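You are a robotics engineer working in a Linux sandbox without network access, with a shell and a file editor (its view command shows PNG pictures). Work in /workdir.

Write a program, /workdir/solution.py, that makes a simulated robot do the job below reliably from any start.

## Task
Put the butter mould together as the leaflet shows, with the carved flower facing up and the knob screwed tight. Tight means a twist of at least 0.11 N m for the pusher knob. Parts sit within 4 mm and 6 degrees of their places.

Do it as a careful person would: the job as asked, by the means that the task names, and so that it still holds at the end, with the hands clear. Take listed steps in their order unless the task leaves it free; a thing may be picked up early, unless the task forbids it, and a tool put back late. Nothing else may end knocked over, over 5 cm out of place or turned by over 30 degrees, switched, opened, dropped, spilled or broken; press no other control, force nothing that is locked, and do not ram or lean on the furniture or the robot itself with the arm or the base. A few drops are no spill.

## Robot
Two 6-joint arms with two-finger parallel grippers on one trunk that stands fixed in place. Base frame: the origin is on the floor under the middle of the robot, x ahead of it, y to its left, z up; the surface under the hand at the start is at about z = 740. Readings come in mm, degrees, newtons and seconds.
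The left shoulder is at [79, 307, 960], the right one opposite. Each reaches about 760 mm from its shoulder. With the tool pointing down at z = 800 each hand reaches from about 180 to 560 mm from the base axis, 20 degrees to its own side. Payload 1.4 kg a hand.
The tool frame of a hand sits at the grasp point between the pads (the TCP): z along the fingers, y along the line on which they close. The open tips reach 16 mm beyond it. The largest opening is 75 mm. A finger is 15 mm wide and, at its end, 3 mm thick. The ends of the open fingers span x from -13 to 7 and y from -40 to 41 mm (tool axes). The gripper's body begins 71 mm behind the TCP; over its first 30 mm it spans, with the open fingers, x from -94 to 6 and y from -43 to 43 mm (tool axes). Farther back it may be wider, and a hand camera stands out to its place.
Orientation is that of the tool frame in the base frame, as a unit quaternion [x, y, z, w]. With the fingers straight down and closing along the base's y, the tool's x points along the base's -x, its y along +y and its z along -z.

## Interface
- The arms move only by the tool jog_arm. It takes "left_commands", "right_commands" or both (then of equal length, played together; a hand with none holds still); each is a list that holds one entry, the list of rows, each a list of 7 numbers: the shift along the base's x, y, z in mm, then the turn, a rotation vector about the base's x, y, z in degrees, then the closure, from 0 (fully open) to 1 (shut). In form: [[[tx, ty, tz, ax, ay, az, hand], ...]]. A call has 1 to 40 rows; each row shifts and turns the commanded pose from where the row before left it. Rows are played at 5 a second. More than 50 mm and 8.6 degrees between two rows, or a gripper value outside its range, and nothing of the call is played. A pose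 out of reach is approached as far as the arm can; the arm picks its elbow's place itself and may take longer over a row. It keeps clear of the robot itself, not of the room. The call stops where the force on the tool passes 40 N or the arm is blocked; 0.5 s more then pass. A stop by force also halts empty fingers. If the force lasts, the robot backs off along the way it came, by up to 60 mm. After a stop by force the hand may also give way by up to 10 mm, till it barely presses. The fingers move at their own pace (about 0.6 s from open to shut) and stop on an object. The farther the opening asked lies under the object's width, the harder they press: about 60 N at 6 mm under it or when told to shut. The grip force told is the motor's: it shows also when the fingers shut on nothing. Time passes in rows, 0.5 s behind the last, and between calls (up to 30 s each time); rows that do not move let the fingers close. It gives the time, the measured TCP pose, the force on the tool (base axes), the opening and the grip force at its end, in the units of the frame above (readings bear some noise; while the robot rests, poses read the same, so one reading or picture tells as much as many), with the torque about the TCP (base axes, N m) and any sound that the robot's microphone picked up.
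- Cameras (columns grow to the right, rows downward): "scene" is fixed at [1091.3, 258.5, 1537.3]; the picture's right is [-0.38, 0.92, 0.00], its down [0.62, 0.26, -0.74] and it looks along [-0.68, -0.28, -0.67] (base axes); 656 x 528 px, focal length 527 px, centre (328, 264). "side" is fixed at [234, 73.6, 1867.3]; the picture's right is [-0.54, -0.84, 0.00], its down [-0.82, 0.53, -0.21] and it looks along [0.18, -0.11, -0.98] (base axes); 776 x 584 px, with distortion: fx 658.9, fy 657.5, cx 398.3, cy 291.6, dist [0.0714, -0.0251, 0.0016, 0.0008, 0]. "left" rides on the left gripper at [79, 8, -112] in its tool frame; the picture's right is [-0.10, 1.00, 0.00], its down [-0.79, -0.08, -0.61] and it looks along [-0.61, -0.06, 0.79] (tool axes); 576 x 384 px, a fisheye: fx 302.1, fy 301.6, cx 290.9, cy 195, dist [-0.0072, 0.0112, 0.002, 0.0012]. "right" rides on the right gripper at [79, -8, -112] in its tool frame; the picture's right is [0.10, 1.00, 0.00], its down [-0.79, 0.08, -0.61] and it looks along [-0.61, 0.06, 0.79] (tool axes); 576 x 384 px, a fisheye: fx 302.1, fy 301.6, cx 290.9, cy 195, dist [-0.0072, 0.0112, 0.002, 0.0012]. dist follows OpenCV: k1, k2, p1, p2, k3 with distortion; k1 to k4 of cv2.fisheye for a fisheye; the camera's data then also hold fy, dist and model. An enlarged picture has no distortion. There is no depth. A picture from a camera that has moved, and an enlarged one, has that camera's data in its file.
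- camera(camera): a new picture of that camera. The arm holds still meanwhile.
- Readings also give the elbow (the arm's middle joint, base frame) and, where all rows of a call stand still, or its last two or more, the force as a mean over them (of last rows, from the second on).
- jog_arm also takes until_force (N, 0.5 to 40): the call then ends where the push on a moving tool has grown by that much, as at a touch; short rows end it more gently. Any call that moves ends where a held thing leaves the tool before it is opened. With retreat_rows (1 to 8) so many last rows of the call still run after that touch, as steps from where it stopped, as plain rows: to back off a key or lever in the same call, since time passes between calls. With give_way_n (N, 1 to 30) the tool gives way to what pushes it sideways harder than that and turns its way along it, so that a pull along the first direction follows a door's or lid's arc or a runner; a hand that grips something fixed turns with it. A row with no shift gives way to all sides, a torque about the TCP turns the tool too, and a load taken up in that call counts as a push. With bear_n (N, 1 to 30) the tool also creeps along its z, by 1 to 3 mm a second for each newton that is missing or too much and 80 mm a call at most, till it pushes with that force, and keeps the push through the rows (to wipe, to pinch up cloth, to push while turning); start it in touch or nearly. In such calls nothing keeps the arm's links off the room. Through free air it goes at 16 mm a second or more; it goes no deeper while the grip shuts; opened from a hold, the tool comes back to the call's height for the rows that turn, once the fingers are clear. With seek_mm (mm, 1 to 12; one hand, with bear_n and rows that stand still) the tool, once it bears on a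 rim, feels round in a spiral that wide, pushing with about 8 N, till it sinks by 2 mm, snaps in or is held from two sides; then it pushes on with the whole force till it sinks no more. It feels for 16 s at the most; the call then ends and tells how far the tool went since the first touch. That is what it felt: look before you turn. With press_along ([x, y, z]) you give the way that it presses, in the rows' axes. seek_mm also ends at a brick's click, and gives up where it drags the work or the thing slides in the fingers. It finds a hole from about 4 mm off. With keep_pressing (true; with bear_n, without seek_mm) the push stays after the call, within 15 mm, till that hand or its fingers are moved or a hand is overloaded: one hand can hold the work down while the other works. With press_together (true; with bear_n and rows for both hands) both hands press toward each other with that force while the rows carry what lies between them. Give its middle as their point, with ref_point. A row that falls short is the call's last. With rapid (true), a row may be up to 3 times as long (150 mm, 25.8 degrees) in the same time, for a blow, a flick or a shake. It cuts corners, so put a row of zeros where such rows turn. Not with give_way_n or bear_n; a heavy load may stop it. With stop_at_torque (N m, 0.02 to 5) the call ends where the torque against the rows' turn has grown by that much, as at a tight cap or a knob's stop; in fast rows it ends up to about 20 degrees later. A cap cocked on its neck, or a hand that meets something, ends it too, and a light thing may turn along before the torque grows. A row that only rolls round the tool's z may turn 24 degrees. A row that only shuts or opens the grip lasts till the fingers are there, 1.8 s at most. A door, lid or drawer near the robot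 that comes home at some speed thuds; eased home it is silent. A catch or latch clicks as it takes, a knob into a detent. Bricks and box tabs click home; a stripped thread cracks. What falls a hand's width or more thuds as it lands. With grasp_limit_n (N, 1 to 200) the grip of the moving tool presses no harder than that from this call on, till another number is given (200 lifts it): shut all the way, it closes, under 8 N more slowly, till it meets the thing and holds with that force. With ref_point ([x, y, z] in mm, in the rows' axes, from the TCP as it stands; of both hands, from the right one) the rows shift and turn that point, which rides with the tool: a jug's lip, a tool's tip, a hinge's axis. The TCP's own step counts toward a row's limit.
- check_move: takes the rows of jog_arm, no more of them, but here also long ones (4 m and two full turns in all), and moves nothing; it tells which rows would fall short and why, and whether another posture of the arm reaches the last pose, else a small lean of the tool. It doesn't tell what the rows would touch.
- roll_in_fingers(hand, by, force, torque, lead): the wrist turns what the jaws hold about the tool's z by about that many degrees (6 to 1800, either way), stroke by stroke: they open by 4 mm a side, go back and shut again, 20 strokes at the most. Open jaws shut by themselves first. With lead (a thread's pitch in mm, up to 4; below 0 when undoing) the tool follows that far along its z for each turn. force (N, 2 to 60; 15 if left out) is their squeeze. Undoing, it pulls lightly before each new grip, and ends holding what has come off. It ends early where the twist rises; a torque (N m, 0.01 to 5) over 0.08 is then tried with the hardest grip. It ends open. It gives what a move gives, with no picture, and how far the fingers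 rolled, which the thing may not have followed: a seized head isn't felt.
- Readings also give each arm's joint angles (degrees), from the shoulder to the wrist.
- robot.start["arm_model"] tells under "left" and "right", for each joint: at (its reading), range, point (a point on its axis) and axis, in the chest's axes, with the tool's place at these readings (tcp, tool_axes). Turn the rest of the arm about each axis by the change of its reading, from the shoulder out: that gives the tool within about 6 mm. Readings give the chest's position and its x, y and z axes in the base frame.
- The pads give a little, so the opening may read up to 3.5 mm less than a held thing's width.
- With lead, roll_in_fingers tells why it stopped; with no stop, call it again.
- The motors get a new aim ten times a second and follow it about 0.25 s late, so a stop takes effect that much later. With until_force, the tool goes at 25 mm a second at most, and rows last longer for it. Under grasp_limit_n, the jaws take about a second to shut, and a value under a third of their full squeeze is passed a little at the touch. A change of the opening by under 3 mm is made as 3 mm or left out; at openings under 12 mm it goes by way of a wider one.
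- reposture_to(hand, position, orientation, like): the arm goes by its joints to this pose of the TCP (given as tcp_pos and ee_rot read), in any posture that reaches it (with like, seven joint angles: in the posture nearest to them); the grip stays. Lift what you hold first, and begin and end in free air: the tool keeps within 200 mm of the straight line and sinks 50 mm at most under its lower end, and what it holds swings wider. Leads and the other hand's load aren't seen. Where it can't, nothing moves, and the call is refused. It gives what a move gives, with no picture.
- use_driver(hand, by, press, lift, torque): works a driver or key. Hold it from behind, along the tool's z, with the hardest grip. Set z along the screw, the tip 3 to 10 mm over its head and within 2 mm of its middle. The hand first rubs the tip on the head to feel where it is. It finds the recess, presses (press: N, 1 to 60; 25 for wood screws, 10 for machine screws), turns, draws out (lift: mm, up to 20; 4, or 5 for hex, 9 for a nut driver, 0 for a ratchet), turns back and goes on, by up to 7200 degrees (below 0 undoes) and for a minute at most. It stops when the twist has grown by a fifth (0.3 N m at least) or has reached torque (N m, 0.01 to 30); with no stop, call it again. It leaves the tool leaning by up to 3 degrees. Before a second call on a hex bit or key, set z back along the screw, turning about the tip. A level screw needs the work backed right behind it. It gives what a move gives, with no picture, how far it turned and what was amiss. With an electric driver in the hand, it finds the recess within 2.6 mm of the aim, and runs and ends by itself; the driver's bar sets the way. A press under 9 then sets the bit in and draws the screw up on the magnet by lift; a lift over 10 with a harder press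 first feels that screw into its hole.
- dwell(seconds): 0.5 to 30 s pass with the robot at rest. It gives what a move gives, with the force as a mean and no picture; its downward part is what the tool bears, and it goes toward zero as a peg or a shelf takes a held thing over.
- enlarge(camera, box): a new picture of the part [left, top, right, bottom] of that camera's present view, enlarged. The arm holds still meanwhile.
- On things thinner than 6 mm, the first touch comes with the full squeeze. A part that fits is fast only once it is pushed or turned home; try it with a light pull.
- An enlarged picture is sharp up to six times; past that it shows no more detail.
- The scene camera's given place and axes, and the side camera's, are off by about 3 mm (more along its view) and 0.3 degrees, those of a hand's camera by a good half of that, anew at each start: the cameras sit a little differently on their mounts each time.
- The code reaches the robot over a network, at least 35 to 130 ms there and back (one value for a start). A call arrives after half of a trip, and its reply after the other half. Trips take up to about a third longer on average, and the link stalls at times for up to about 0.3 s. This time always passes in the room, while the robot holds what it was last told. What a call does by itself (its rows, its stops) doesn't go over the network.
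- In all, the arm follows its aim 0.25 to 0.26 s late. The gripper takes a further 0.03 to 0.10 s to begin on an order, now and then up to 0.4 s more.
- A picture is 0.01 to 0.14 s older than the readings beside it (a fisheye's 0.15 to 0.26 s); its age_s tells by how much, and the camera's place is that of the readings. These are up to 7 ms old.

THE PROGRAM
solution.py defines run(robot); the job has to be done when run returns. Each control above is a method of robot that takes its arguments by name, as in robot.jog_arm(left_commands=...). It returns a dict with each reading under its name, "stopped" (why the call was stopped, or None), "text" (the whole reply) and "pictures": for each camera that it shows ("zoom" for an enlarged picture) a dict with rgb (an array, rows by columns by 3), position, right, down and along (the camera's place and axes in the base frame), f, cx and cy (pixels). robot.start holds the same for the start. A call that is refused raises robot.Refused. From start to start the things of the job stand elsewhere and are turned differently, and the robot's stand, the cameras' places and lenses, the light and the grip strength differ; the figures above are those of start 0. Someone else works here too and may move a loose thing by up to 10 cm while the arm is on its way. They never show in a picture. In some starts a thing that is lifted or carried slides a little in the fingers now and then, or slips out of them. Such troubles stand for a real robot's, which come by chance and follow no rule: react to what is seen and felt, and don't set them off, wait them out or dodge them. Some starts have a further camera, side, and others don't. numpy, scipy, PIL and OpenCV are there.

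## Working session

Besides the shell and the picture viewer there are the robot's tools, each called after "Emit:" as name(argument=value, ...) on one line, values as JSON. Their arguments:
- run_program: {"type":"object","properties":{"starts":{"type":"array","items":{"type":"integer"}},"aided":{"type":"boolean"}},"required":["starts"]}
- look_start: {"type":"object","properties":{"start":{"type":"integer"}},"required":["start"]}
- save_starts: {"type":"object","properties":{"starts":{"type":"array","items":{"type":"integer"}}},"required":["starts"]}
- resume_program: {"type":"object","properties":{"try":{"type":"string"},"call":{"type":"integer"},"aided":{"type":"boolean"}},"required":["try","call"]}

Start 0 reads:
clock: 0.0
left_tcp_pos: [299.6, 399.6, 964.1]
left_ee_rot: [-0.003, 1.0, 0.005, 0.0]
left_force: [1.1, 0.4, 0.7]
left_moment: [0.03, 0.02, 0.0]
left_width: 74.9
left_finger_force: 0.1
left_joint angles: [-19.1, 6.1, 0.0, 101.8, 71.9, 90.6, -18.7]
left_elbow: [105.0, 316.1, 1223.1]
right_tcp_pos: [329.0, -298.4, 1000.1]
right_ee_rot: [-0.003, 1.0, 0.003, 0.002]
right_force: [-0.1, -0.5, -0.3]
right_moment: [-0.04, 0.01, -0.02]
right_width: 74.9
right_finger_force: 0.0
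right_joint angles: [0.2, 8.9, 0.0, 90.4, 80.5, 89.7, -0.1]
right_elbow: [121.0, -300.0, 1221.0]
chest position: [0.0, -0.1, 960.0]
chest axes: [[1.0, -0.0002, 0.0], [0.0002, 1.0, 0.0], [0.0, 0.0, 1.0]]
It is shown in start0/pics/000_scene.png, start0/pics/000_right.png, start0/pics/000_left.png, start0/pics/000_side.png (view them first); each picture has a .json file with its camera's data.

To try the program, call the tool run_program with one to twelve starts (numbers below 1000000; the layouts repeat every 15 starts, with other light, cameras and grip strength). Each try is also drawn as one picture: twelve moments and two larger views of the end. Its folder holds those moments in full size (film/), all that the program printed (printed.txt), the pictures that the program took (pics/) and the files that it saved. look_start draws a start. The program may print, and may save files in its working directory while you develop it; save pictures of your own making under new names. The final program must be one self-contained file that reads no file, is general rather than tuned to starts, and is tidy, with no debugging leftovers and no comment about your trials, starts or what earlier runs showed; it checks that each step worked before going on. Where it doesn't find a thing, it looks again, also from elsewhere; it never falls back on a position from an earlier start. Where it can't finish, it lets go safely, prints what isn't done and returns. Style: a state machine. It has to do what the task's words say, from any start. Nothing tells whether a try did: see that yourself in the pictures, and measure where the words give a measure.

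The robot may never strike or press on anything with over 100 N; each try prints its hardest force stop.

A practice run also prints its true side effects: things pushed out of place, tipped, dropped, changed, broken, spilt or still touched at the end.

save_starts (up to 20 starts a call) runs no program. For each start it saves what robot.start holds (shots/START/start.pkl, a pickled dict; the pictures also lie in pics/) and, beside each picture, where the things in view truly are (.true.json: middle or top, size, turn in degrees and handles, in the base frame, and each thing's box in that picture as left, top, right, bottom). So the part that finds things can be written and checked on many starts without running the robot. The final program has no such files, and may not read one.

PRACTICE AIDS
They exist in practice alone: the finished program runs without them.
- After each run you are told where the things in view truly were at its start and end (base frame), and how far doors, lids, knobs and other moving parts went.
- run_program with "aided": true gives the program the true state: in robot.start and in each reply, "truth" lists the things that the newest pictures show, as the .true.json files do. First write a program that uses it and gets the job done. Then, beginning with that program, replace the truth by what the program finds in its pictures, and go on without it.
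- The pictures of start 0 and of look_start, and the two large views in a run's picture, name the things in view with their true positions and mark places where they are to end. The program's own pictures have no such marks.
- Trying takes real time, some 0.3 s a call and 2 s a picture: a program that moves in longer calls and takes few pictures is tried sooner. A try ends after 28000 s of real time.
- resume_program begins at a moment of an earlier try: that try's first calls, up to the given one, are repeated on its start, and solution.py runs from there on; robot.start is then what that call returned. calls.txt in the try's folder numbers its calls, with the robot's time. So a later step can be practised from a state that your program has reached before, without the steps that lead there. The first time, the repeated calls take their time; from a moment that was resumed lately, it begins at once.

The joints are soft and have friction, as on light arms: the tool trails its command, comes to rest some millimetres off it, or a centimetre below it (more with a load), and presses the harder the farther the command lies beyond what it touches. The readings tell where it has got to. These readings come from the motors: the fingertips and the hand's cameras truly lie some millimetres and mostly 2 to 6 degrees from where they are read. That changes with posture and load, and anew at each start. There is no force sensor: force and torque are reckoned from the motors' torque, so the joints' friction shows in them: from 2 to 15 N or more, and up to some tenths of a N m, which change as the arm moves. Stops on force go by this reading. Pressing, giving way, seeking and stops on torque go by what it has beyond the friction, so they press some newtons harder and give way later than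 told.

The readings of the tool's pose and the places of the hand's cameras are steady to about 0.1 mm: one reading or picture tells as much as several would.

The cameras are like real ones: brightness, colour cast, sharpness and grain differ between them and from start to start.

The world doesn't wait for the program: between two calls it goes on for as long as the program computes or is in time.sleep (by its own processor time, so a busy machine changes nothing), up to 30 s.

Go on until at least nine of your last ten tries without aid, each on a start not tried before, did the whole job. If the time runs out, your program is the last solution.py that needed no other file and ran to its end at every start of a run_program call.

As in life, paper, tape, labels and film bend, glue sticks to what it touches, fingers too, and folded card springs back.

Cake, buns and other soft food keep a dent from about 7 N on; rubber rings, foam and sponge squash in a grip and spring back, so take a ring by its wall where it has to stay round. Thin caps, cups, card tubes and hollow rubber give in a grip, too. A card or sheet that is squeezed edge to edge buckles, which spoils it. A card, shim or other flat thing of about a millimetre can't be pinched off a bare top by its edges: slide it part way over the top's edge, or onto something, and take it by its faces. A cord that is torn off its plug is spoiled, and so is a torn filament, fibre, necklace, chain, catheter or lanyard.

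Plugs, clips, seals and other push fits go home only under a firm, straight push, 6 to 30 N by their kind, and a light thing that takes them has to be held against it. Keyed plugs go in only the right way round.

```bash
cd /workdir; ls -laR . | head -50; cat start0/pics/*.json; nproc; free -g; python3 -c "import cv2, numpy, scipy; print(cv2.__version__, numpy.__version__, scipy.__version__)"
```

```text
.:
total 16
drwxr-xr-x  4 agent agent 4096 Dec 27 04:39 .
drwxr-xr-x 22 root  root  4096 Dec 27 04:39 ..
drwxr-xr-x  2 agent agent 4096 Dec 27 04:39 pics
drwxr-xr-x  3 agent agent 4096 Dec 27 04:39 start0

./pics:
total 8
drwxr-xr-x 2 agent agent 4096 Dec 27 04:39 .
drwxr-xr-x 4 agent agent 4096 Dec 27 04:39 ..

./start0:
total 12
drwxr-xr-x 3 agent agent 4096 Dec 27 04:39 .
drwxr-xr-x 4 agent agent 4096 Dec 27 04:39 ..
drwxr-xr-x 2 agent agent 4096 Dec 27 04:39 pics

./start0/pics:
total 1708
drwxr-xr-x 2 agent agent   4096 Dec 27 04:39 .
drwxr-xr-x 3 agent agent   4096 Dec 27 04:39 ..
-rw-r--r-- 1 agent agent    271 Jan  1  1970 000_left.json
-rw-r--r-- 1 agent agent 341409 Jan  1  1970 000_left.png
-rw-r--r-- 1 agent agent    271 Jan  1  1970 000_right.json
-rw-r--r-- 1 agent agent 302070 Jan  1  1970 000_right.png
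-rw-r--r-- 1 agent agent    196 Jan  1  1970 000_scene.json
-rw-r--r-- 1 agent agent 521739 Jan  1  1970 000_scene.png
-rw-r--r-- 1 agent agent    274 Jan  1  1970 000_side.json
-rw-r--r-- 1 agent agent 550357 Jan  1  1970 000_side.png
{"position": [220.4, 404.9, 1076.2], "right": [0.0903, 0.9958, 0.0106], "down": [0.7869, -0.0779, 0.6121], "along": [0.6104, -0.047, -0.7907], "f": 302.1, "cx": 290.9, "cy": 195.0, "fy": 301.6, "dist": [-0.0072, 0.0112, 0.002, 0.0012], "model": "fisheye", "age_s": 0.232}{"position": [250.4, -307.4, 1112.2], "right": [-0.1028, 0.9947, 0.0044], "down": [0.784, 0.0783, 0.6158], "along": [0.6121, 0.0667, -0.7879], "f": 302.1, "cx": 290.9, "cy": 195.0, "fy": 301.6, "dist": [-0.0072, 0.0112, 0.002, 0.0012], "model": "fisheye", "age_s": 0.161}{"position": [1091.3, 258.5, 1537.3], "right": [-0.3831, 0.9237, 0.0], "down": [0.6221, 0.258, -0.7392], "along": [-0.6828, -0.2832, -0.6735], "f": 526.6, "cx": 328.0, "cy": 264.0, "age_s": 0.021}{"position": [234.0, 73.6, 1867.3], "right": [-0.5418, -0.8405, 0.0], "down": [-0.8216, 0.5297, -0.2107], "along": [0.1771, -0.1142, -0.9775], "f": 658.9, "cx": 398.3, "cy": 291.6, "fy": 657.5, "dist": [0.0714, -0.0251, 0.0016, 0.0008, 0], "model": "radial", "age_s": 0.033}2
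               total        used        free      shared  buff/cache   available
Mem:               3           0           3           0           0           3
Swap:              0           0           0
4.12.0 2.3.5 1.16.1
```

View /workdir/start0/pics/000_scene.png

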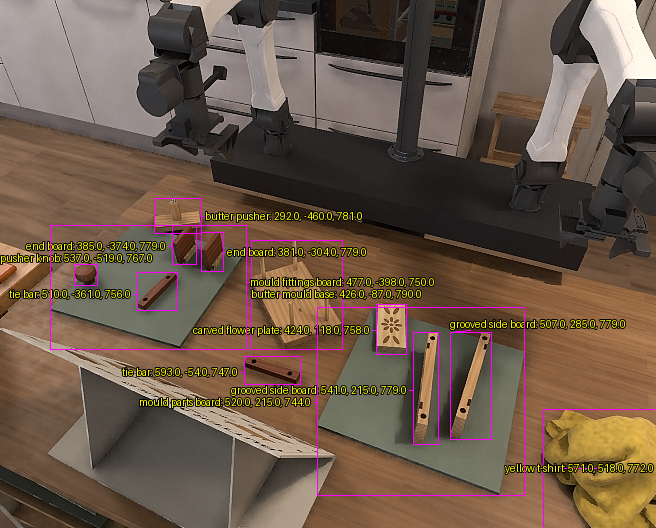

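View /workdir/start0/pics/000_side.png

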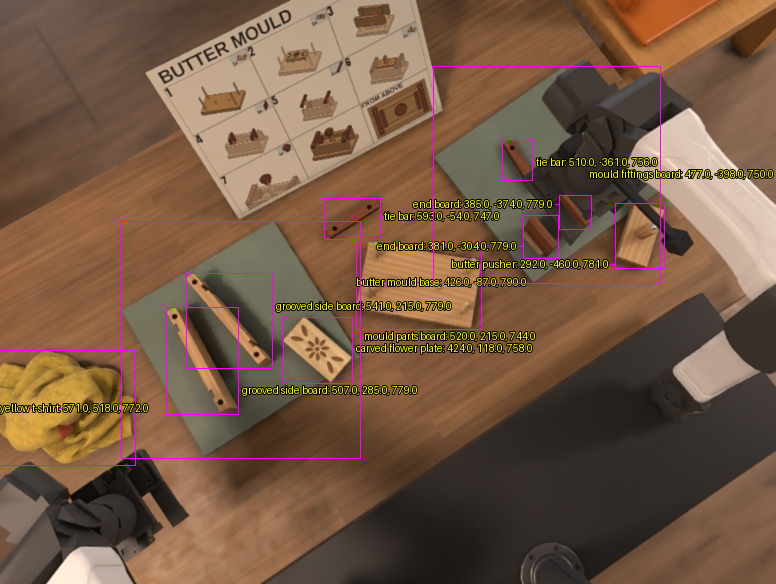

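View /workdir/start0/pics/000_left.png

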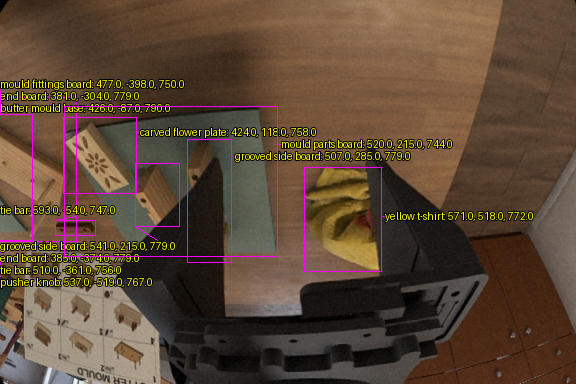

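View /workdir/start0/pics/000_right.png

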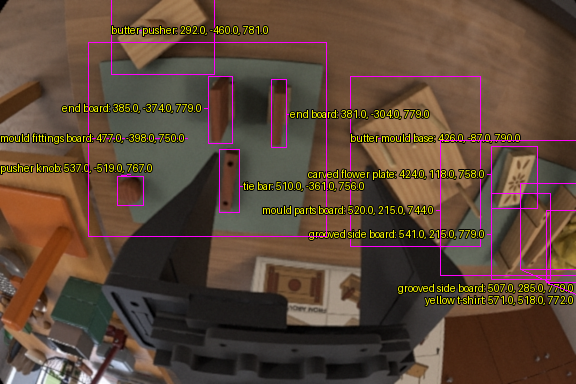

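Emit:
save_starts(starts=[0,1,2,3,4,5,6,7,8,9,10,11,12,13,14])

```text
shots/0: start.pkl, pics/000_scene.true.json, pics/000_right.true.json, pics/000_left.true.json, pics/000_side.true.json
shots/1: start.pkl, pics/000_scene.true.json, pics/000_right.true.json, pics/000_left.true.json, pics/000_side.true.json
shots/2: start.pkl, pics/000_scene.true.json, pics/000_right.true.json, pics/000_left.true.json, pics/000_side.true.json
shots/3: start.pkl, pics/000_scene.true.json, pics/000_right.true.json, pics/000_left.true.json, pics/000_side.true.json
shots/4: start.pkl, pics/000_scene.true.json, pics/000_right.true.json, pics/000_left.true.json, pics/000_side.true.json
shots/5: start.pkl, pics/000_scene.true.json, pics/000_right.true.json, pics/000_left.true.json, pics/000_side.true.json
shots/6: start.pkl, pics/000_scene.true.json, pics/000_right.true.json, pics/000_left.true.json, pics/000_side.true.json
shots/7: start.pkl, pics/000_scene.true.json, pics/000_right.true.json, pics/000_left.true.json, pics/000_side.true.json
shots/8: start.pkl, pics/000_scene.true.json, pics/000_right.true.json, pics/000_left.true.json, pics/000_side.true.json
shots/9: start.pkl, pics/000_scene.true.json, pics/000_right.true.json, pics/000_left.true.json, pics/000_side.true.json
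shots/10: start.pkl, pics/000_scene.true.json, pics/000_right.true.json, pics/000_left.true.json, pics/000_side.true.json
shots/11: start.pkl, pics/000_scene.true.json, pics/000_right.true.json, pics/000_left.true.json, pics/000_side.true.json
shots/12: start.pkl, pics/000_scene.true.json, pics/000_right.true.json, pics/000_left.true.json, pics/000_side.true.json
shots/13: start.pkl, pics/000_scene.true.json, pics/000_right.true.json, pics/000_left.true.json, pics/000_side.true.json
shots/14: start.pkl, pics/000_scene.true.json, pics/000_right.true.json, pics/000_left.true.json, pics/000_side.true.json
```

```bash
cd /workdir; ls -R shots/0 shots/1; cat shots/0/pics/000_scene.true.json; python3 -c "
import pickle
s=pickle.load(open('shots/0/start.pkl','rb'))
for k,v in s.items():
    if k=='pictures':
        for c,p in v.items(): print(c,{a:(b if a!='rgb' else b.shape) for a,b in p.items()})
    else: print(k,':',v)
"
```

```text
shots/0:
pics
start.pkl

shots/0/pics:
000_left.json
000_left.png
000_left.true.json
000_right.json
000_right.png
000_right.true.json
000_scene.json
000_scene.png
000_scene.true.json
000_side.json
000_side.png
000_side.true.json

shots/1:
pics
start.pkl

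shots/1/pics:
000_left.json
000_left.png
000_left.true.json
000_right.json
000_right.png
000_right.true.json
000_scene.json
000_scene.png
000_scene.true.json
000_side.json
000_side.png
000_side.true.json
{"time_s": 0.0, "things": [{"name": "butter mould base", "centre": [426.0, -87.0, 790.0], "size": [200.0, 120.0, 101.0], "yaw": -133.0, "tilt": 0, "foot_top_z": [740.0, 841.0], "box": [251, 240, 342, 349]}, {"name": "carved flower plate", "centre": [424.0, 118.0, 758.0], "size": [107.0, 53.0, 18.0], "yaw": -163.0, "tilt": 0, "foot_top_z": [749.0, 767.0], "box": [376, 304, 406, 354]}, {"name": "grooved side board", "centre": [507.0, 285.0, 779.0], "size": [188.0, 16.0, 60.0], "yaw": -2.0, "tilt": 0, "foot_top_z": [749.0, 809.0], "box": [450, 332, 491, 439]}, {"name": "end board", "centre": [381.0, -304.0, 779.0], "size": [12.0, 65.0, 60.0], "yaw": -87.0, "tilt": 0, "foot_top_z": [749.0, 809.0], "box": [201, 232, 223, 271]}, {"name": "tie bar", "centre": [593.0, -54.0, 747.0], "size": [18.0, 104.0, 14.0], "yaw": 1.0, "tilt": 0, "foot_top_z": [740.0, 754.0], "box": [244, 356, 300, 384]}, {"name": "grooved side board", "centre": [541.0, 215.0, 779.0], "size": [188.0, 16.0, 60.0], "yaw": -171.0, "tilt": 0, "foot_top_z": [749.0, 809.0], "box": [413, 332, 438, 444]}, {"name": "end board", "centre": [385.0, -374.0, 779.0], "size": [12.0, 65.0, 60.0], "yaw": -87.0, "tilt": 0, "foot_top_z": [749.0, 809.0], "box": [172, 225, 196, 264]}, {"name": "tie bar", "centre": [510.0, -361.0, 756.0], "size": [18.0, 104.0, 14.0], "yaw": -94.0, "tilt": 0, "foot_top_z": [749.0, 763.0], "box": [137, 272, 177, 310]}, {"name": "butter pusher", "centre": [292.0, -460.0, 781.0], "size": [107.0, 53.0, 72.0], "yaw": 128.0, "tilt": 6, "foot_top_z": [740.0, 822.0], "box": [154, 198, 201, 233]}, {"name":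 "pusher knob", "centre": [537.0, -519.0, 767.0], "size": [42.0, 42.0, 36.0], "yaw": 47.0, "tilt": 0, "foot_top_z": [749.0, 785.0], "box": [74, 264, 97, 285]}, {"name": "mould fittings board", "centre": [477.0, -398.0, 750.0], "size": [300.0, 290.0, 21.0], "yaw": -87.0, "tilt": 0, "foot_top_z": [740.0, 761.0], "box": [50, 225, 246, 349]}, {"name": "yellow t-shirt", "centre": [571.0, 518.0, 772.0], "corners": [[688.0, 565.0, 748.0], [615.0, 617.0, 742.0], [471.0, 447.0, 744.0], [520.0, 417.0, 744.0]], "top_z": 851.0, "own_corners": [[575.0, 439.0, 741.0], [567.0, 511.0, 741.0], [669.0, 567.0, 741.0], [494.0, 463.0, 741.0]], "lies_open": 0.21, "neck": [593.0, 602.0, 745.0], "box": [543, 409, 656, 528]}, {"name": "mould parts board", "centre": [520.0, 215.0, 744.0], "size": [300.0, 290.0, 9.0], "yaw": -90.0, "tilt": 0, "foot_top_z": [740.0, 749.0], "box": [317, 307, 524, 495]}]}stopped : None
text : clock: 0.0
left_tcp_pos: [299.6, 399.6, 964.1]
left_ee_rot: [-0.003, 1.0, 0.005, 0.0]
left_force: [1.1, 0.4, 0.7]
left_moment: [0.03, 0.02, 0.0]
left_width: 74.9
left_finger_force: 0.1
left_joint angles: [-19.1, 6.1, 0.0, 101.8, 71.9, 90.6, -18.7]
left_elbow: [105.0, 316.1, 1223.1]
right_tcp_pos: [329.0, -298.4, 1000.1]
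right_ee_rot: [-0.003, 1.0, 0.003, 0.002]
right_force: [-0.1, -0.5, -0.3]
right_moment: [-0.04, 0.01, -0.02]
right_width: 74.9
right_finger_force: 0.0
right_joint angles: [0.2, 8.9, 0.0, 90.4, 80.5, 89.7, -0.1]
right_elbow: [121.0, -300.0, 1221.0]
chest position: [0.0, -0.1, 960.0]
chest axes: [[1.0, -0.0002, 0.0], [0.0002, 1.0, 0.0], [0.0, 0.0, 1.0]]
clock : 0.0
left_tcp_pos : [299.6, 399.6, 964.1]
left_ee_rot : [-0.003, 1.0, 0.005, 0.0]
left_force : [1.1, 0.4, 0.7]
left_moment : [0.03, 0.02, 0.0]
left_width : 74.9
left_finger_force : 0.1
left_joint angles : [-19.1, 6.1, 0.0, 101.8, 71.9, 90.6, -18.7]
left_elbow : [105.0, 316.1, 1223.1]
right_tcp_pos : [329.0, -298.4, 1000.1]
right_ee_rot : [-0.003, 1.0, 0.003, 0.002]
right_force : [-0.1, -0.5, -0.3]
right_moment : [-0.04, 0.01, -0.02]
right_width : 74.9
right_finger_force : 0.0
right_joint angles : [0.2, 8.9, 0.0, 90.4, 80.5, 89.7, -0.1]
right_elbow : [121.0, -300.0, 1221.0]
chest position : [0.0, -0.1, 960.0]
chest axes : [[1.0, -0.0002, 0.0], [0.0002, 1.0, 0.0], [0.0, 0.0, 1.0]]
scene {'position': array([1091.3,  258.5, 1537.3]), 'right': array([-0.3831,  0.9237,  0.    ]), 'down': array([ 0.6221,  0.258 , -0.7392]), 'along': array([-0.6828, -0.2832, -0.6735]), 'f': 526.6, 'cx': 328.0, 'cy': 264.0, 'age_s': 0.021, 'rgb': (528, 656, 3)}
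right {'position': array([ 250.4, -307.4, 1112.2]), 'right': array([-0.1028,  0.9947,  0.0044]), 'down': array([0.784 , 0.0783, 0.6158]), 'along': array([ 0.6121,  0.0667, -0.7879]), 'f': 302.1, 'cx': 290.9, 'cy': 195.0, 'fy': 301.6, 'dist': array([-0.0072,  0.0112,  0.002 ,  0.0012]), 'model': 'fisheye', 'age_s': 0.161, 'rgb': (384, 576, 3)}
left {'position': array([ 220.4,  404.9, 1076.2]), 'right': array([0.0903, 0.9958, 0.0106]), 'down': array([ 0.7869, -0.0779,  0.6121]), 'along': array([ 0.6104, -0.047 , -0.7907]), 'f': 302.1, 'cx': 290.9, 'cy': 195.0, 'fy': 301.6, 'dist': array([-0.0072,  0.0112,  0.002 ,  0.0012]), 'model': 'fisheye', 'age_s': 0.232, 'rgb': (384, 576, 3)}
side {'position': array([ 234. ,   73.6, 1867.3]), 'right': array([-0.5418, -0.8405,  0.    ]), 'down': array([-0.8216,  0.5297, -0.2107]), 'along': array([ 0.1771, -0.1142, -0.9775]), 'f': 658.9, 'cx': 398.3, 'cy': 291.6, 'fy': 657.5, 'dist': array([ 0.0714, -0.0251,  0.0016,  0.0008,  0.    ]), 'model': 'radial', 'age_s': 0.033, 'rgb': (584, 776, 3)}
arm_model : {'left': {'at': [-19.13, 6.06, 0.0, 101.82, 71.89, 90.56, -18.73], 'range': [[-148.0, 173.0], [-88.0, 118.0], [0.0, 0.0], [2.0, 175.0], [-88.0, 88.0], [2.0, 178.0], [-118.0, 118.0]], 'point': [[60.0, 300.0, -40.9], [78.9, 306.5, 0.0], [78.9, 306.5, 0.0], [105.2, 315.7, 262.5], [342.9, 398.1, 244.4], [380.5, 411.2, 170.6], [343.2, 398.6, 135.1]], 'axis': [[0.0, 0.0, -1.0], [-0.3278, 0.9448, 0.0], [0.0, 0.0, 0.0], [-0.3278, 0.9448, 0.0], [-0.3278, 0.9448, 0.0], [0.9448, 0.3278, 0.0041], [-0.0007, -0.0105, 0.9999]], 'slides': [False, False, False, False, False, False, False], 'tcp': [299.3, 399.7, 4.1], 'tool_axes': [[-1.0, -0.0071, -0.0007], [-0.0071, 0.9999, 0.0105], [0.0007, 0.0105, -0.9999]]}, 'right': {'at': [0.19, 8.88, 0.0, 90.41,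 80.48, 89.73, -0.11], 'range': [[-148.0, 173.0], [-88.0, 118.0], [0.0, 0.0], [2.0, 175.0], [-88.0, 88.0], [2.0, 178.0], [-118.0, 118.0]], 'point': [[60.0, -300.0, -40.9], [80.0, -299.9, 0.0], [80.0, -299.9, 0.0], [120.7, -299.8, 260.8], [372.2, -299.0, 280.5], [412.0, -298.9, 206.7], [372.7, -298.8, 171.2]], 'axis': [[0.0, 0.0, 1.0], [-0.0032, 1.0, 0.0], [0.0, 0.0, 0.0], [-0.0032, 1.0, 0.0], [-0.0032, 1.0, 0.0], [-1.0, -0.0032, -0.0041], [0.004, 0.0048, -1.0]], 'slides': [False, False, False, False, False, False, False], 'tcp': [329.2, -298.4, 40.0], 'tool_axes': [[-1.0, -0.0052, -0.0041], [-0.0052, 1.0, 0.0048], [0.004, 0.0048, -1.0]]}}
```

```bash
cd /workdir; python3 -c "
import json,glob,pickle
for s in range(15):
    th={}
    cams=[]
    for f in sorted(glob.glob(f'shots/{s}/pics/*.true.json')):
        cams.append(f.split('_')[-1].split('.')[0])
        for t in json.load(open(f))['things']:
            th[(t['name'],tuple(t['centre']))]=t
    st=pickle.load(open(f'shots/{s}/start.pkl','rb'))
    print('=====',s,cams,st['left_tcp_pos'],st['right_tcp_pos'],st['chest position'], st['pictures']['scene']['position'],st['pictures']['scene']['f'],st['pictures']['scene']['rgb'].shape)
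    for k in sorted(th):
        t=th[k]
        print('  ',t['name'],t['centre'],t.get('size'),t.get('yaw'),t.get('tilt'),t.get('foot_top_z'), {a:b for a,b in t.items() if a not in ('name','centre','size','yaw','tilt','foot_top_z','box','corners','own_corners','neck','lies_open','top_z')} or '')
"
```

```text
===== 0 ['left', 'right', 'scene', 'side'] [299.6, 399.6, 964.1] [329.0, -298.4, 1000.1] [0.0, -0.1, 960.0] [1091.3  258.5 1537.3] 526.6 (528, 656, 3)
   butter mould base [426.0, -87.0, 790.0] [200.0, 120.0, 101.0] -133.0 0 [740.0, 841.0] 
   butter pusher [292.0, -460.0, 781.0] [107.0, 53.0, 72.0] 128.0 6 [740.0, 822.0] 
   carved flower plate [424.0, 118.0, 758.0] [107.0, 53.0, 18.0] -163.0 0 [749.0, 767.0] 
   end board [381.0, -304.0, 779.0] [12.0, 65.0, 60.0] -87.0 0 [749.0, 809.0] 
   end board [385.0, -374.0, 779.0] [12.0, 65.0, 60.0] -87.0 0 [749.0, 809.0] 
   grooved side board [507.0, 285.0, 779.0] [188.0, 16.0, 60.0] -2.0 0 [749.0, 809.0] 
   grooved side board [541.0, 215.0, 779.0] [188.0, 16.0, 60.0] -171.0 0 [749.0, 809.0] 
   mould fittings board [477.0, -398.0, 750.0] [300.0, 290.0, 21.0] -87.0 0 [740.0, 761.0] 
   mould parts board [520.0, 215.0, 744.0] [300.0, 290.0, 9.0] -90.0 0 [740.0, 749.0] 
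   pusher knob [537.0, -519.0, 767.0] [42.0, 42.0, 36.0] 47.0 0 [749.0, 785.0] 
   tie bar [510.0, -361.0, 756.0] [18.0, 104.0, 14.0] -94.0 0 [749.0, 763.0] 
   tie bar [593.0, -54.0, 747.0] [18.0, 104.0, 14.0] 1.0 0 [740.0, 754.0] 
   yellow t-shirt [571.0, 518.0, 772.0] None None None None 
===== 1 ['left', 'right', 'scene', 'side'] [300.1, 393.1, 962.4] [318.7, -281.8, 963.7] [0.2, 0.2, 960.1] [  77.9  371.4 1677.7] 639.9 (528, 656, 3)
   butter mould base [358.0, -139.0, 790.0] [200.0, 120.0, 101.0] 1.0 0 [740.0, 841.0] 
   butter pusher [426.0, -482.0, 785.0] [107.0, 53.0, 72.0] -58.0 0 [749.0, 821.0] 
   carved flower plate [468.0, 138.0, 758.0] [107.0, 53.0, 18.0] -14.0 0 [749.0, 767.0] 
   end board [424.0, -340.0, 779.0] [12.0, 65.0, 60.0] -95.0 0 [749.0, 809.0] 
   end board [430.0, -271.0, 779.0] [12.0, 65.0, 60.0] -95.0 0 [749.0, 809.0] 
   grooved side board [488.0, 303.0, 779.0] [188.0, 16.0, 60.0] 175.0 0 [749.0, 809.0] 
   grooved side board [564.0, 145.0, 779.0] [188.0, 16.0, 60.0] -85.0 0 [749.0, 809.0] 
   mould fittings board [511.0, -378.0, 750.0] [300.0, 290.0, 21.0] -95.0 0 [740.0, 761.0] 
   mould parts board [520.0, 217.0, 744.0] [300.0, 290.0, 9.0] -92.0 0 [740.0, 749.0] 
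   pusher knob [550.0, -329.0, 767.0] [42.0, 42.0, 36.0] 163.0 0 [749.0, 785.0] 
   tie bar [610.0, -59.0, 747.0] [18.0, 104.0, 14.0] 43.0 0 [740.0, 754.0] 
   tie bar [638.0, -344.0, 756.0] [18.0, 104.0, 14.0] -10.0 0 [749.0, 763.0] 
   yellow t-shirt [571.0, 518.0, 772.0] None None None None 
===== 2 ['left', 'right', 'scene', 'side'] [306.7, 381.5, 964.0] [306.5, -349.8, 1025.5] [-0.1, -0.1, 959.9] [ 376.2  606.5 1597.8] 633.9 (528, 656, 3)
   butter mould base [395.0, -126.0, 790.0] [200.0, 120.0, 101.0] 13.0 0 [740.0, 841.0] 
   butter pusher [401.0, -523.0, 782.0] [107.0, 53.0, 72.0] 127.0 8 [740.0, 825.0] 
   carved flower plate [488.0, 44.0, 758.0] [107.0, 53.0, 18.0] -116.0 0 [749.0, 767.0] 
   end board [458.0, -340.0, 779.0] [12.0, 65.0, 60.0] -84.0 0 [749.0, 809.0] 
   end board [465.0, -410.0, 779.0] [12.0, 65.0, 60.0] -84.0 0 [749.0, 809.0] 
   grooved side board [535.0, 250.0, 779.0] [188.0, 16.0, 60.0] 177.0 0 [749.0, 809.0] 
   grooved side board [636.0, 193.0, 779.0] [188.0, 16.0, 60.0] -7.0 0 [749.0, 809.0] 
   mould fittings board [558.0, -430.0, 750.0] [300.0, 290.0, 21.0] -84.0 0 [740.0, 761.0] 
   mould parts board [570.0, 165.0, 744.0] [300.0, 290.0, 9.0] -90.0 0 [740.0, 749.0] 
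   pusher knob [565.0, -575.0, 767.0] [42.0, 42.0, 36.0] -67.0 0 [749.0, 785.0] 
   tie bar [605.0, -128.0, 747.0] [18.0, 104.0, 14.0] 64.0 0 [740.0, 754.0] 
   tie bar [655.0, -365.0, 756.0] [18.0, 104.0, 14.0] 92.0 0 [749.0, 763.0] 
   yellow t-shirt [621.0, 468.0, 772.0] None None None None 
===== 3 ['left', 'right', 'scene', 'side'] [303.5, 383.8, 961.3] [193.1, -523.6, 963.9] [0.2, -0.0, 959.8] [ 221.  -825.2 1524.3] 558.0 (528, 656, 3)
   butter mould base [401.0, -139.0, 790.0] [200.0, 120.0, 101.0] -152.0 0 [740.0, 841.0] 
   butter pusher [440.0, -504.0, 785.0] [107.0, 53.0, 72.0] -158.0 0 [749.0, 821.0] 
   carved flower plate [472.0, 56.0, 758.0] [107.0, 53.0, 18.0] -165.0 0 [749.0, 767.0] 
   end board [466.0, -416.0, 779.0] [12.0, 65.0, 60.0] -91.0 0 [749.0, 809.0] 
   end board [468.0, -346.0, 779.0] [12.0, 65.0, 60.0] -91.0 0 [749.0, 809.0] 
   grooved side board [554.0, 236.0, 779.0] [188.0, 16.0, 60.0] -57.0 0 [749.0, 809.0] 
   grooved side board [618.0, 125.0, 779.0] [188.0, 16.0, 60.0] 168.0 0 [749.0, 809.0] 
   mould fittings board [556.0, -448.0, 750.0] [300.0, 290.0, 21.0] -91.0 0 [740.0, 761.0] 
   mould parts board [549.0, 152.0, 744.0] [300.0, 290.0, 9.0] -99.0 0 [740.0, 749.0] 
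   pusher knob [623.0, -521.0, 767.0] [42.0, 42.0, 36.0] -24.0 0 [749.0, 785.0] 
   tie bar [594.0, -437.0, 756.0] [18.0, 104.0, 14.0] 90.0 0 [749.0, 763.0] 
   tie bar [668.0, -101.0, 747.0] [18.0, 104.0, 14.0] 34.0 0 [740.0, 754.0] 
   yellow t-shirt [621.0, 468.0, 772.0] None None None None 
===== 4 ['left', 'right', 'scene', 'side'] [313.8, 353.7, 985.3] [164.1, -537.0, 1022.5] [0.0, -0.0, 960.0] [ 229.4 -852.  1614.9] 537.0 (528, 656, 3)
   butter mould base [371.0, -178.0, 790.0] [200.0, 120.0, 101.0] -178.0 0 [740.0, 841.0] 
   butter pusher [388.0, -537.0, 785.0] [107.0, 53.0, 72.0] -177.0 0 [749.0, 821.0] 
   carved flower plate [434.0, 5.0, 758.0] [107.0, 53.0, 18.0] 92.0 0 [749.0, 767.0] 
   end board [423.0, -390.0, 779.0] [12.0, 65.0, 60.0] -88.0 0 [749.0, 809.0] 
   end board [426.0, -460.0, 779.0] [12.0, 65.0, 60.0] -88.0 0 [749.0, 809.0] 
   grooved side board [474.0, 189.0, 779.0] [188.0, 16.0, 60.0] -180.0 0 [749.0, 809.0] 
   grooved side board [555.0, 102.0, 779.0] [188.0, 16.0, 60.0] 6.0 0 [749.0, 809.0] 
   mould parts board [514.0, 106.0, 744.0] [300.0, 290.0, 9.0] -87.0 0 [740.0, 749.0] 
   pusher knob [543.0, -628.0, 767.0] [42.0, 42.0, 36.0] 20.0 0 [749.0, 785.0] 
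   tie bar [550.0, -170.0, 747.0] [18.0, 104.0, 14.0] 91.0 0 [740.0, 754.0] 
   tie bar [613.0, -426.0, 756.0] [18.0, 104.0, 14.0] -16.0 0 [749.0, 763.0] 
   yellow t-shirt [571.0, 418.0, 772.0] None None None None 
===== 5 ['left', 'right', 'scene', 'side'] [301.8, 387.5, 961.2] [297.8, -309.2, 1002.3] [0.1, 0.2, 960.1] [  -93.2 -1121.9  1612.8] 725.3 (528, 656, 3)
   butter mould base [393.0, -108.0, 790.0] [200.0, 120.0, 101.0] -154.0 0 [740.0, 841.0] 
   butter pusher [424.0, -419.0, 785.0] [107.0, 53.0, 72.0] 1.0 0 [749.0, 821.0] 
   carved flower plate [409.0, 89.0, 758.0] [107.0, 53.0, 18.0] 89.0 0 [749.0, 767.0] 
   end board [432.0, -281.0, 779.0] [12.0, 65.0, 60.0] -89.0 0 [749.0, 809.0] 
   end board [434.0, -351.0, 779.0] [12.0, 65.0, 60.0] -89.0 0 [749.0, 809.0] 
   grooved side board [478.0, 206.0, 779.0] [188.0, 16.0, 60.0] -8.0 0 [749.0, 809.0] 
   grooved side board [567.0, 268.0, 779.0] [188.0, 16.0, 60.0] -2.0 0 [749.0, 809.0] 
   mould fittings board [524.0, -379.0, 750.0] [300.0, 290.0, 21.0] -89.0 0 [740.0, 761.0] 
   mould parts board [512.0, 193.0, 744.0] [300.0, 290.0, 9.0] -96.0 0 [740.0, 749.0] 
   pusher knob [526.0, -488.0, 767.0] [42.0, 42.0, 36.0] -137.0 0 [749.0, 785.0] 
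   tie bar [585.0, -518.0, 756.0] [18.0, 104.0, 14.0] -173.0 0 [749.0, 763.0] 
   tie bar [612.0, -259.0, 756.0] [18.0, 104.0, 14.0] 32.0 0 [749.0, 763.0] 
   yellow t-shirt [571.0, 518.0, 772.0] None None None None 
===== 6 ['left', 'right', 'scene', 'side'] [300.6, 393.1, 962.1] [202.2, -517.2, 963.3] [0.1, -0.1, 959.8] [ 374.1 -694.7 1684.2] 505.3 (528, 656, 3)
   butter mould base [489.0, -97.0, 790.0] [200.0, 120.0, 101.0] -130.0 0 [740.0, 841.0] 
   butter pusher [465.0, -457.0, 785.0] [107.0, 53.0, 72.0] 162.0 0 [749.0, 821.0] 
   carved flower plate [471.0, 111.0, 758.0] [107.0, 53.0, 18.0] 70.0 0 [749.0, 767.0] 
   end board [483.0, -293.0, 779.0] [12.0, 65.0, 60.0] -87.0 0 [749.0, 809.0] 
   end board [486.0, -363.0, 779.0] [12.0, 65.0, 60.0] -87.0 0 [749.0, 809.0] 
   grooved side board [583.0, 213.0, 779.0] [188.0, 16.0, 60.0] -5.0 0 [749.0, 809.0] 
   grooved side board [587.0, 288.0, 779.0] [188.0, 16.0, 60.0] 174.0 0 [749.0, 809.0] 
   mould fittings board [577.0, -389.0, 750.0] [300.0, 290.0, 21.0] -87.0 0 [740.0, 761.0] 
   mould parts board [617.0, 201.0, 744.0] [300.0, 290.0, 9.0] -93.0 0 [740.0, 749.0] 
   pusher knob [652.0, -529.0, 767.0] [42.0, 42.0, 36.0] 43.0 0 [749.0, 785.0] 
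   tie bar [648.0, -467.0, 756.0] [18.0, 104.0, 14.0] 86.0 0 [749.0, 763.0] 
   tie bar [656.0, -294.0, 756.0] [18.0, 104.0, 14.0] -72.0 0 [749.0, 763.0] 
   yellow t-shirt [671.0, 518.0, 772.0] None None None None 
===== 7 ['left', 'right', 'scene', 'side'] [313.5, 351.4, 961.0] [333.7, -362.4, 987.4] [0.0, -0.1, 959.8] [  43.5  369.2 1663.4] 705.2 (528, 656, 3)
   butter mould base [395.0, -190.0, 790.0] [200.0, 120.0, 101.0] 118.0 0 [740.0, 841.0] 
   butter pusher [407.0, -556.0, 785.0] [107.0, 53.0, 72.0] 85.0 0 [749.0, 821.0] 
   carved flower plate [356.0, 9.0, 756.0] [107.0, 53.0, 18.0] -139.0 7 [740.0, 772.0] 
   end board [423.0, -450.0, 779.0] [12.0, 65.0, 60.0] -92.0 0 [749.0, 809.0] 
   end board [426.0, -380.0, 779.0] [12.0, 65.0, 60.0] -92.0 0 [749.0, 809.0] 
   grooved side board [485.0, 200.0, 779.0] [188.0, 16.0, 60.0] 177.0 0 [749.0, 809.0] 
   grooved side board [555.0, 152.0, 779.0] [188.0, 16.0, 60.0] 1.0 0 [749.0, 809.0] 
   mould fittings board [512.0, -484.0, 750.0] [300.0, 290.0, 21.0] -92.0 0 [740.0, 761.0] 
   mould parts board [520.0, 115.0, 744.0] [300.0, 290.0, 9.0] -90.0 0 [740.0, 749.0] 
   pusher knob [582.0, -562.0, 767.0] [42.0, 42.0, 36.0] 120.0 0 [749.0, 785.0] 
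   tie bar [607.0, -425.0, 756.0] [18.0, 104.0, 14.0] 0.0 0 [749.0, 763.0] 
   tie bar [634.0, -249.0, 747.0] [18.0, 104.0, 14.0] 148.0 0 [740.0, 754.0] 
   yellow t-shirt [571.0, 418.0, 772.0] None None None None 
===== 8 ['left', 'right', 'scene', 'side'] [314.7, 347.3, 960.8] [158.7, -539.9, 1018.0] [0.2, 0.2, 960.0] [  32.5  356.3 1715.2] 715.4 (528, 656, 3)
   butter mould base [335.0, -204.0, 790.0] [200.0, 120.0, 101.0] 15.0 0 [740.0, 841.0] 
   butter pusher [337.0, -554.0, 782.0] [107.0, 53.0, 72.0] 156.0 6 [740.0, 824.0] 
   carved flower plate [429.0, -24.0, 758.0] [107.0, 53.0, 18.0] -117.0 0 [749.0, 767.0] 
   end board [415.0, -392.0, 779.0] [12.0, 65.0, 60.0] -86.0 0 [749.0, 809.0] 
   end board [420.0, -462.0, 779.0] [12.0, 65.0, 60.0] -86.0 0 [749.0, 809.0] 
   grooved side board [478.0, 182.0, 779.0] [188.0, 16.0, 60.0] 175.0 0 [749.0, 809.0] 
   grooved side board [576.0, 54.0, 779.0] [188.0, 16.0, 60.0] -97.0 0 [749.0, 809.0] 
   mould fittings board [512.0, -486.0, 750.0] [300.0, 290.0, 21.0] -86.0 0 [740.0, 761.0] 
   mould parts board [510.0, 96.0, 744.0] [300.0, 290.0, 9.0] -92.0 0 [740.0, 749.0] 
   pusher knob [597.0, -406.0, 767.0] [42.0, 42.0, 36.0] -84.0 0 [749.0, 785.0] 
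   tie bar [514.0, -368.0, 756.0] [18.0, 104.0, 14.0] 16.0 0 [749.0, 763.0] 
   tie bar [621.0, -543.0, 756.0] [18.0, 104.0, 14.0] 89.0 0 [749.0, 763.0] 
   yellow t-shirt [571.0, 418.0, 772.0] None None None None 
===== 9 ['left', 'right', 'scene', 'side'] [314.2, 351.9, 962.5] [286.4, -393.8, 963.7] [0.1, -0.1, 960.0] [ -31.2  320.8 1674. ] 677.0 (528, 656, 3)
   butter mould base [366.0, -194.0, 790.0] [200.0, 120.0, 101.0] 144.0 0 [740.0, 841.0] 
   butter pusher [340.0, -546.0, 781.0] [107.0, 53.0, 72.0] 55.0 6 [740.0, 823.0] 
   carved flower plate [442.0, -10.0, 758.0] [107.0, 53.0, 18.0] 142.0 0 [749.0, 767.0] 
   end board [429.0, -452.0, 779.0] [12.0, 65.0, 60.0] -90.0 0 [749.0, 809.0] 
   end board [429.0, -382.0, 779.0] [12.0, 65.0, 60.0] -90.0 0 [749.0, 809.0] 
   grooved side board [480.0, 198.0, 779.0] [188.0, 16.0, 60.0] 175.0 0 [749.0, 809.0] 
   grooved side board [563.0, 46.0, 779.0] [188.0, 16.0, 60.0] -91.0 0 [749.0, 809.0] 
   mould fittings board [519.0, -481.0, 750.0] [300.0, 290.0, 21.0] -90.0 0 [740.0, 761.0] 
   mould parts board [512.0, 112.0, 744.0] [300.0, 290.0, 9.0] -92.0 0 [740.0, 749.0] 
   pusher knob [530.0, -598.0, 767.0] [42.0, 42.0, 36.0] -123.0 0 [749.0, 785.0] 
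   tie bar [511.0, -411.0, 756.0] [18.0, 104.0, 14.0] 24.0 0 [749.0, 763.0] 
   tie bar [613.0, -169.0, 747.0] [18.0, 104.0, 14.0] 47.0 0 [740.0, 754.0] 
   yellow t-shirt [571.0, 418.0, 772.0] None None None None 
===== 10 ['left', 'right', 'scene', 'side'] [313.0, 358.2, 961.4] [324.9, -420.8, 964.2] [-0.1, 0.0, 960.0] [ -65.  1064.1 2120.2] 725.3 (528, 656, 3)
   butter mould base [351.0, -179.0, 790.0] [200.0, 120.0, 101.0] 89.0 0 [740.0, 841.0] 
   butter pusher [441.0, -533.0, 785.0] [107.0, 53.0, 72.0] -54.0 0 [749.0, 821.0] 
   carved flower plate [497.0, 66.0, 758.0] [107.0, 53.0, 18.0] -164.0 0 [749.0, 767.0] 
   end board [477.0, -430.0, 779.0] [12.0, 65.0, 60.0] -92.0 0 [749.0, 809.0] 
   end board [479.0, -360.0, 779.0] [12.0, 65.0, 60.0] -92.0 0 [749.0, 809.0] 
   grooved side board [533.0, 174.0, 779.0] [188.0, 16.0, 60.0] -5.0 0 [749.0, 809.0] 
   grooved side board [556.0, 246.0, 779.0] [188.0, 16.0, 60.0] 159.0 0 [749.0, 809.0] 
   mould fittings board [566.0, -463.0, 750.0] [300.0, 290.0, 21.0] -92.0 0 [740.0, 761.0] 
   mould parts board [567.0, 162.0, 744.0] [300.0, 290.0, 9.0] -93.0 0 [740.0, 749.0] 
   pusher knob [661.0, -543.0, 767.0] [42.0, 42.0, 36.0] -74.0 0 [749.0, 785.0] 
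   tie bar [564.0, -497.0, 756.0] [18.0, 104.0, 14.0] -45.0 0 [749.0, 763.0] 
   tie bar [641.0, -314.0, 756.0] [18.0, 104.0, 14.0] 152.0 10 [740.0, 772.0] 
   yellow t-shirt [621.0, 468.0, 772.0] None None None None 
===== 11 ['left', 'right', 'scene', 'side'] [305.9, 381.1, 961.8] [259.8, -297.7, 1010.6] [-0.1, -0.1, 960.0] [1034.4 -296.6 1546.8] 546.6 (528, 656, 3)
   butter mould base [311.0, -142.0, 790.0] [200.0, 120.0, 101.0] 4.0 0 [740.0, 841.0] 
   butter pusher [403.0, -486.0, 785.0] [107.0, 53.0, 72.0] -140.0 0 [749.0, 821.0] 
   carved flower plate [409.0, 108.0, 758.0] [107.0, 53.0, 18.0] 124.0 0 [749.0, 767.0] 
   end board [415.0, -346.0, 779.0] [12.0, 65.0, 60.0] -91.0 0 [749.0, 809.0] 
   end board [416.0, -276.0, 779.0] [12.0, 65.0, 60.0] -91.0 0 [749.0, 809.0] 
   grooved side board [485.0, 300.0, 779.0] [188.0, 16.0, 60.0] 177.0 0 [749.0, 809.0] 
   grooved side board [590.0, 142.0, 779.0] [188.0, 16.0, 60.0] -82.0 0 [749.0, 809.0] 
   mould fittings board [505.0, -377.0, 750.0] [300.0, 290.0, 21.0] -91.0 0 [740.0, 761.0] 
   mould parts board [520.0, 215.0, 744.0] [300.0, 290.0, 9.0] -90.0 0 [740.0, 749.0] 
   pusher knob [528.0, -406.0, 767.0] [42.0, 42.0, 36.0] 27.0 0 [749.0, 785.0] 
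   tie bar [483.0, -229.0, 756.0] [18.0, 104.0, 14.0] 5.0 0 [749.0, 763.0] 
   tie bar [554.0, -128.0, 747.0] [18.0, 104.0, 14.0] 108.0 0 [740.0, 754.0] 
   yellow t-shirt [571.0, 518.0, 772.0] None None None None 
===== 12 ['left', 'right', 'scene', 'side'] [315.8, 347.5, 963.0] [263.7, -391.3, 963.7] [-0.1, 0.0, 959.7] [ -134.5 -1120.   1702.9] 725.3 (528, 656, 3)
   butter mould base [334.0, -175.0, 790.0] [200.0, 120.0, 101.0] -28.0 0 [740.0, 841.0] 
   butter pusher [395.0, -511.0, 785.0] [107.0, 53.0, 72.0] 161.0 0 [749.0, 821.0] 
   carved flower plate [470.0, 35.0, 758.0] [107.0, 53.0, 18.0] -12.0 0 [749.0, 767.0] 
   end board [403.0, -368.0, 779.0] [12.0, 65.0, 60.0] -86.0 0 [749.0, 809.0] 
   end board [408.0, -438.0, 779.0] [12.0, 65.0, 60.0] -86.0 0 [749.0, 809.0] 
   grooved side board [485.0, 200.0, 779.0] [188.0, 16.0, 60.0] 177.0 0 [749.0, 809.0] 
   grooved side board [580.0, 113.0, 779.0] [188.0, 16.0, 60.0] -174.0 0 [749.0, 809.0] 
   mould fittings board [500.0, -462.0, 750.0] [300.0, 290.0, 21.0] -86.0 0 [740.0, 761.0] 
   mould parts board [520.0, 115.0, 744.0] [300.0, 290.0, 9.0] -90.0 0 [740.0, 749.0] 
   pusher knob [610.0, -429.0, 767.0] [42.0, 42.0, 36.0] -35.0 0 [749.0, 785.0] 
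   tie bar [593.0, -335.0, 756.0] [18.0, 104.0, 14.0] -56.0 0 [749.0, 763.0] 
   tie bar [597.0, -563.0, 756.0] [18.0, 104.0, 14.0] 166.0 0 [749.0, 763.0] 
   yellow t-shirt [571.0, 418.0, 772.0] None None None None 
===== 13 ['left', 'right', 'scene', 'side'] [314.7, 347.8, 962.5] [187.5, -628.0, 964.9] [-0.0, 0.1, 960.1] [ 936.7 -708.5 1524.8] 565.5 (528, 656, 3)
   butter mould base [307.0, -181.0, 790.0] [200.0, 120.0, 101.0] 12.0 0 [740.0, 841.0] 
   butter pusher [377.0, -564.0, 785.0] [107.0, 53.0, 72.0] -148.0 0 [749.0, 821.0] 
   carved flower plate [413.0, 9.0, 758.0] [107.0, 53.0, 18.0] 12.0 0 [749.0, 767.0] 
   end board [397.0, -370.0, 779.0] [12.0, 65.0, 60.0] -89.0 0 [749.0, 809.0] 
   end board [398.0, -440.0, 779.0] [12.0, 65.0, 60.0] -89.0 0 [749.0, 809.0] 
   grooved side board [483.0, 197.0, 779.0] [188.0, 16.0, 60.0] 179.0 0 [749.0, 809.0] 
   grooved side board [548.0, 73.0, 779.0] [188.0, 16.0, 60.0] -94.0 0 [749.0, 809.0] 
   mould fittings board [489.0, -469.0, 750.0] [300.0, 290.0, 21.0] -89.0 0 [740.0, 761.0] 
   mould parts board [521.0, 113.0, 744.0] [300.0, 290.0, 9.0] -88.0 0 [740.0, 749.0] 
   pusher knob [600.0, -527.0, 767.0] [42.0, 42.0, 36.0] 163.0 0 [749.0, 785.0] 
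   tie bar [523.0, -585.0, 756.0] [18.0, 104.0, 14.0] -27.0 0 [749.0, 763.0] 
   tie bar [585.0, -168.0, 747.0] [18.0, 104.0, 14.0] 47.0 0 [740.0, 754.0] 
   yellow t-shirt [571.0, 418.0, 772.0] None None None None 
===== 14 ['left', 'right', 'scene', 'side'] [300.4, 394.4, 962.2] [203.3, -516.9, 963.7] [0.0, 0.0, 960.0] [  10.9 -898.4 1846.7] 722.1 (528, 656, 3)
   butter mould base [415.0, -98.0, 790.0] [200.0, 120.0, 101.0] -150.0 0 [740.0, 841.0] 
   butter pusher [447.0, -459.0, 782.0] [107.0, 53.0, 72.0] 26.0 6 [740.0, 824.0] 
   carved flower plate [469.0, 109.0, 758.0] [107.0, 53.0, 18.0] 88.0 0 [749.0, 767.0] 
   end board [530.0, -345.0, 779.0] [12.0, 65.0, 60.0] -90.0 0 [749.0, 809.0] 
   end board [530.0, -275.0, 779.0] [12.0, 65.0, 60.0] -90.0 0 [749.0, 809.0] 
   grooved side board [581.0, 264.0, 779.0] [188.0, 16.0, 60.0] -158.0 0 [749.0, 809.0] 
   grooved side board [644.0, 210.0, 779.0] [188.0, 16.0, 60.0] -175.0 0 [749.0, 809.0] 
   mould parts board [600.0, 217.0, 744.0] [300.0, 290.0, 9.0] -86.0 0 [740.0, 749.0] 
   pusher knob [636.0, -463.0, 767.0] [42.0, 42.0, 36.0] -99.0 0 [749.0, 785.0] 
   tie bar [623.0, -219.0, 755.0] [18.0, 104.0, 14.0] 30.0 9 [740.0, 770.0] 
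   tie bar [718.0, -330.0, 756.0] [18.0, 104.0, 14.0] 171.0 0 [749.0, 763.0] 
   yellow t-shirt [671.0, 518.0, 772.0] None None None None 
```

```bash
cd /workdir; mkdir -p tmp; python3 -c "
import cv2,numpy as np
for j in range(3):
    ims=[cv2.resize(cv2.imread(f'shots/{s}/pics/000_scene.png'),(656,528)) for s in range(5*j,5*j+5)]
    ims.append(np.zeros_like(ims[0]))
    cv2.imwrite(f'tmp/m{j}.png',np.vstack([np.hstack(ims[:3]),np.hstack(ims[3:])]))
"
```

```text
(no output)
```

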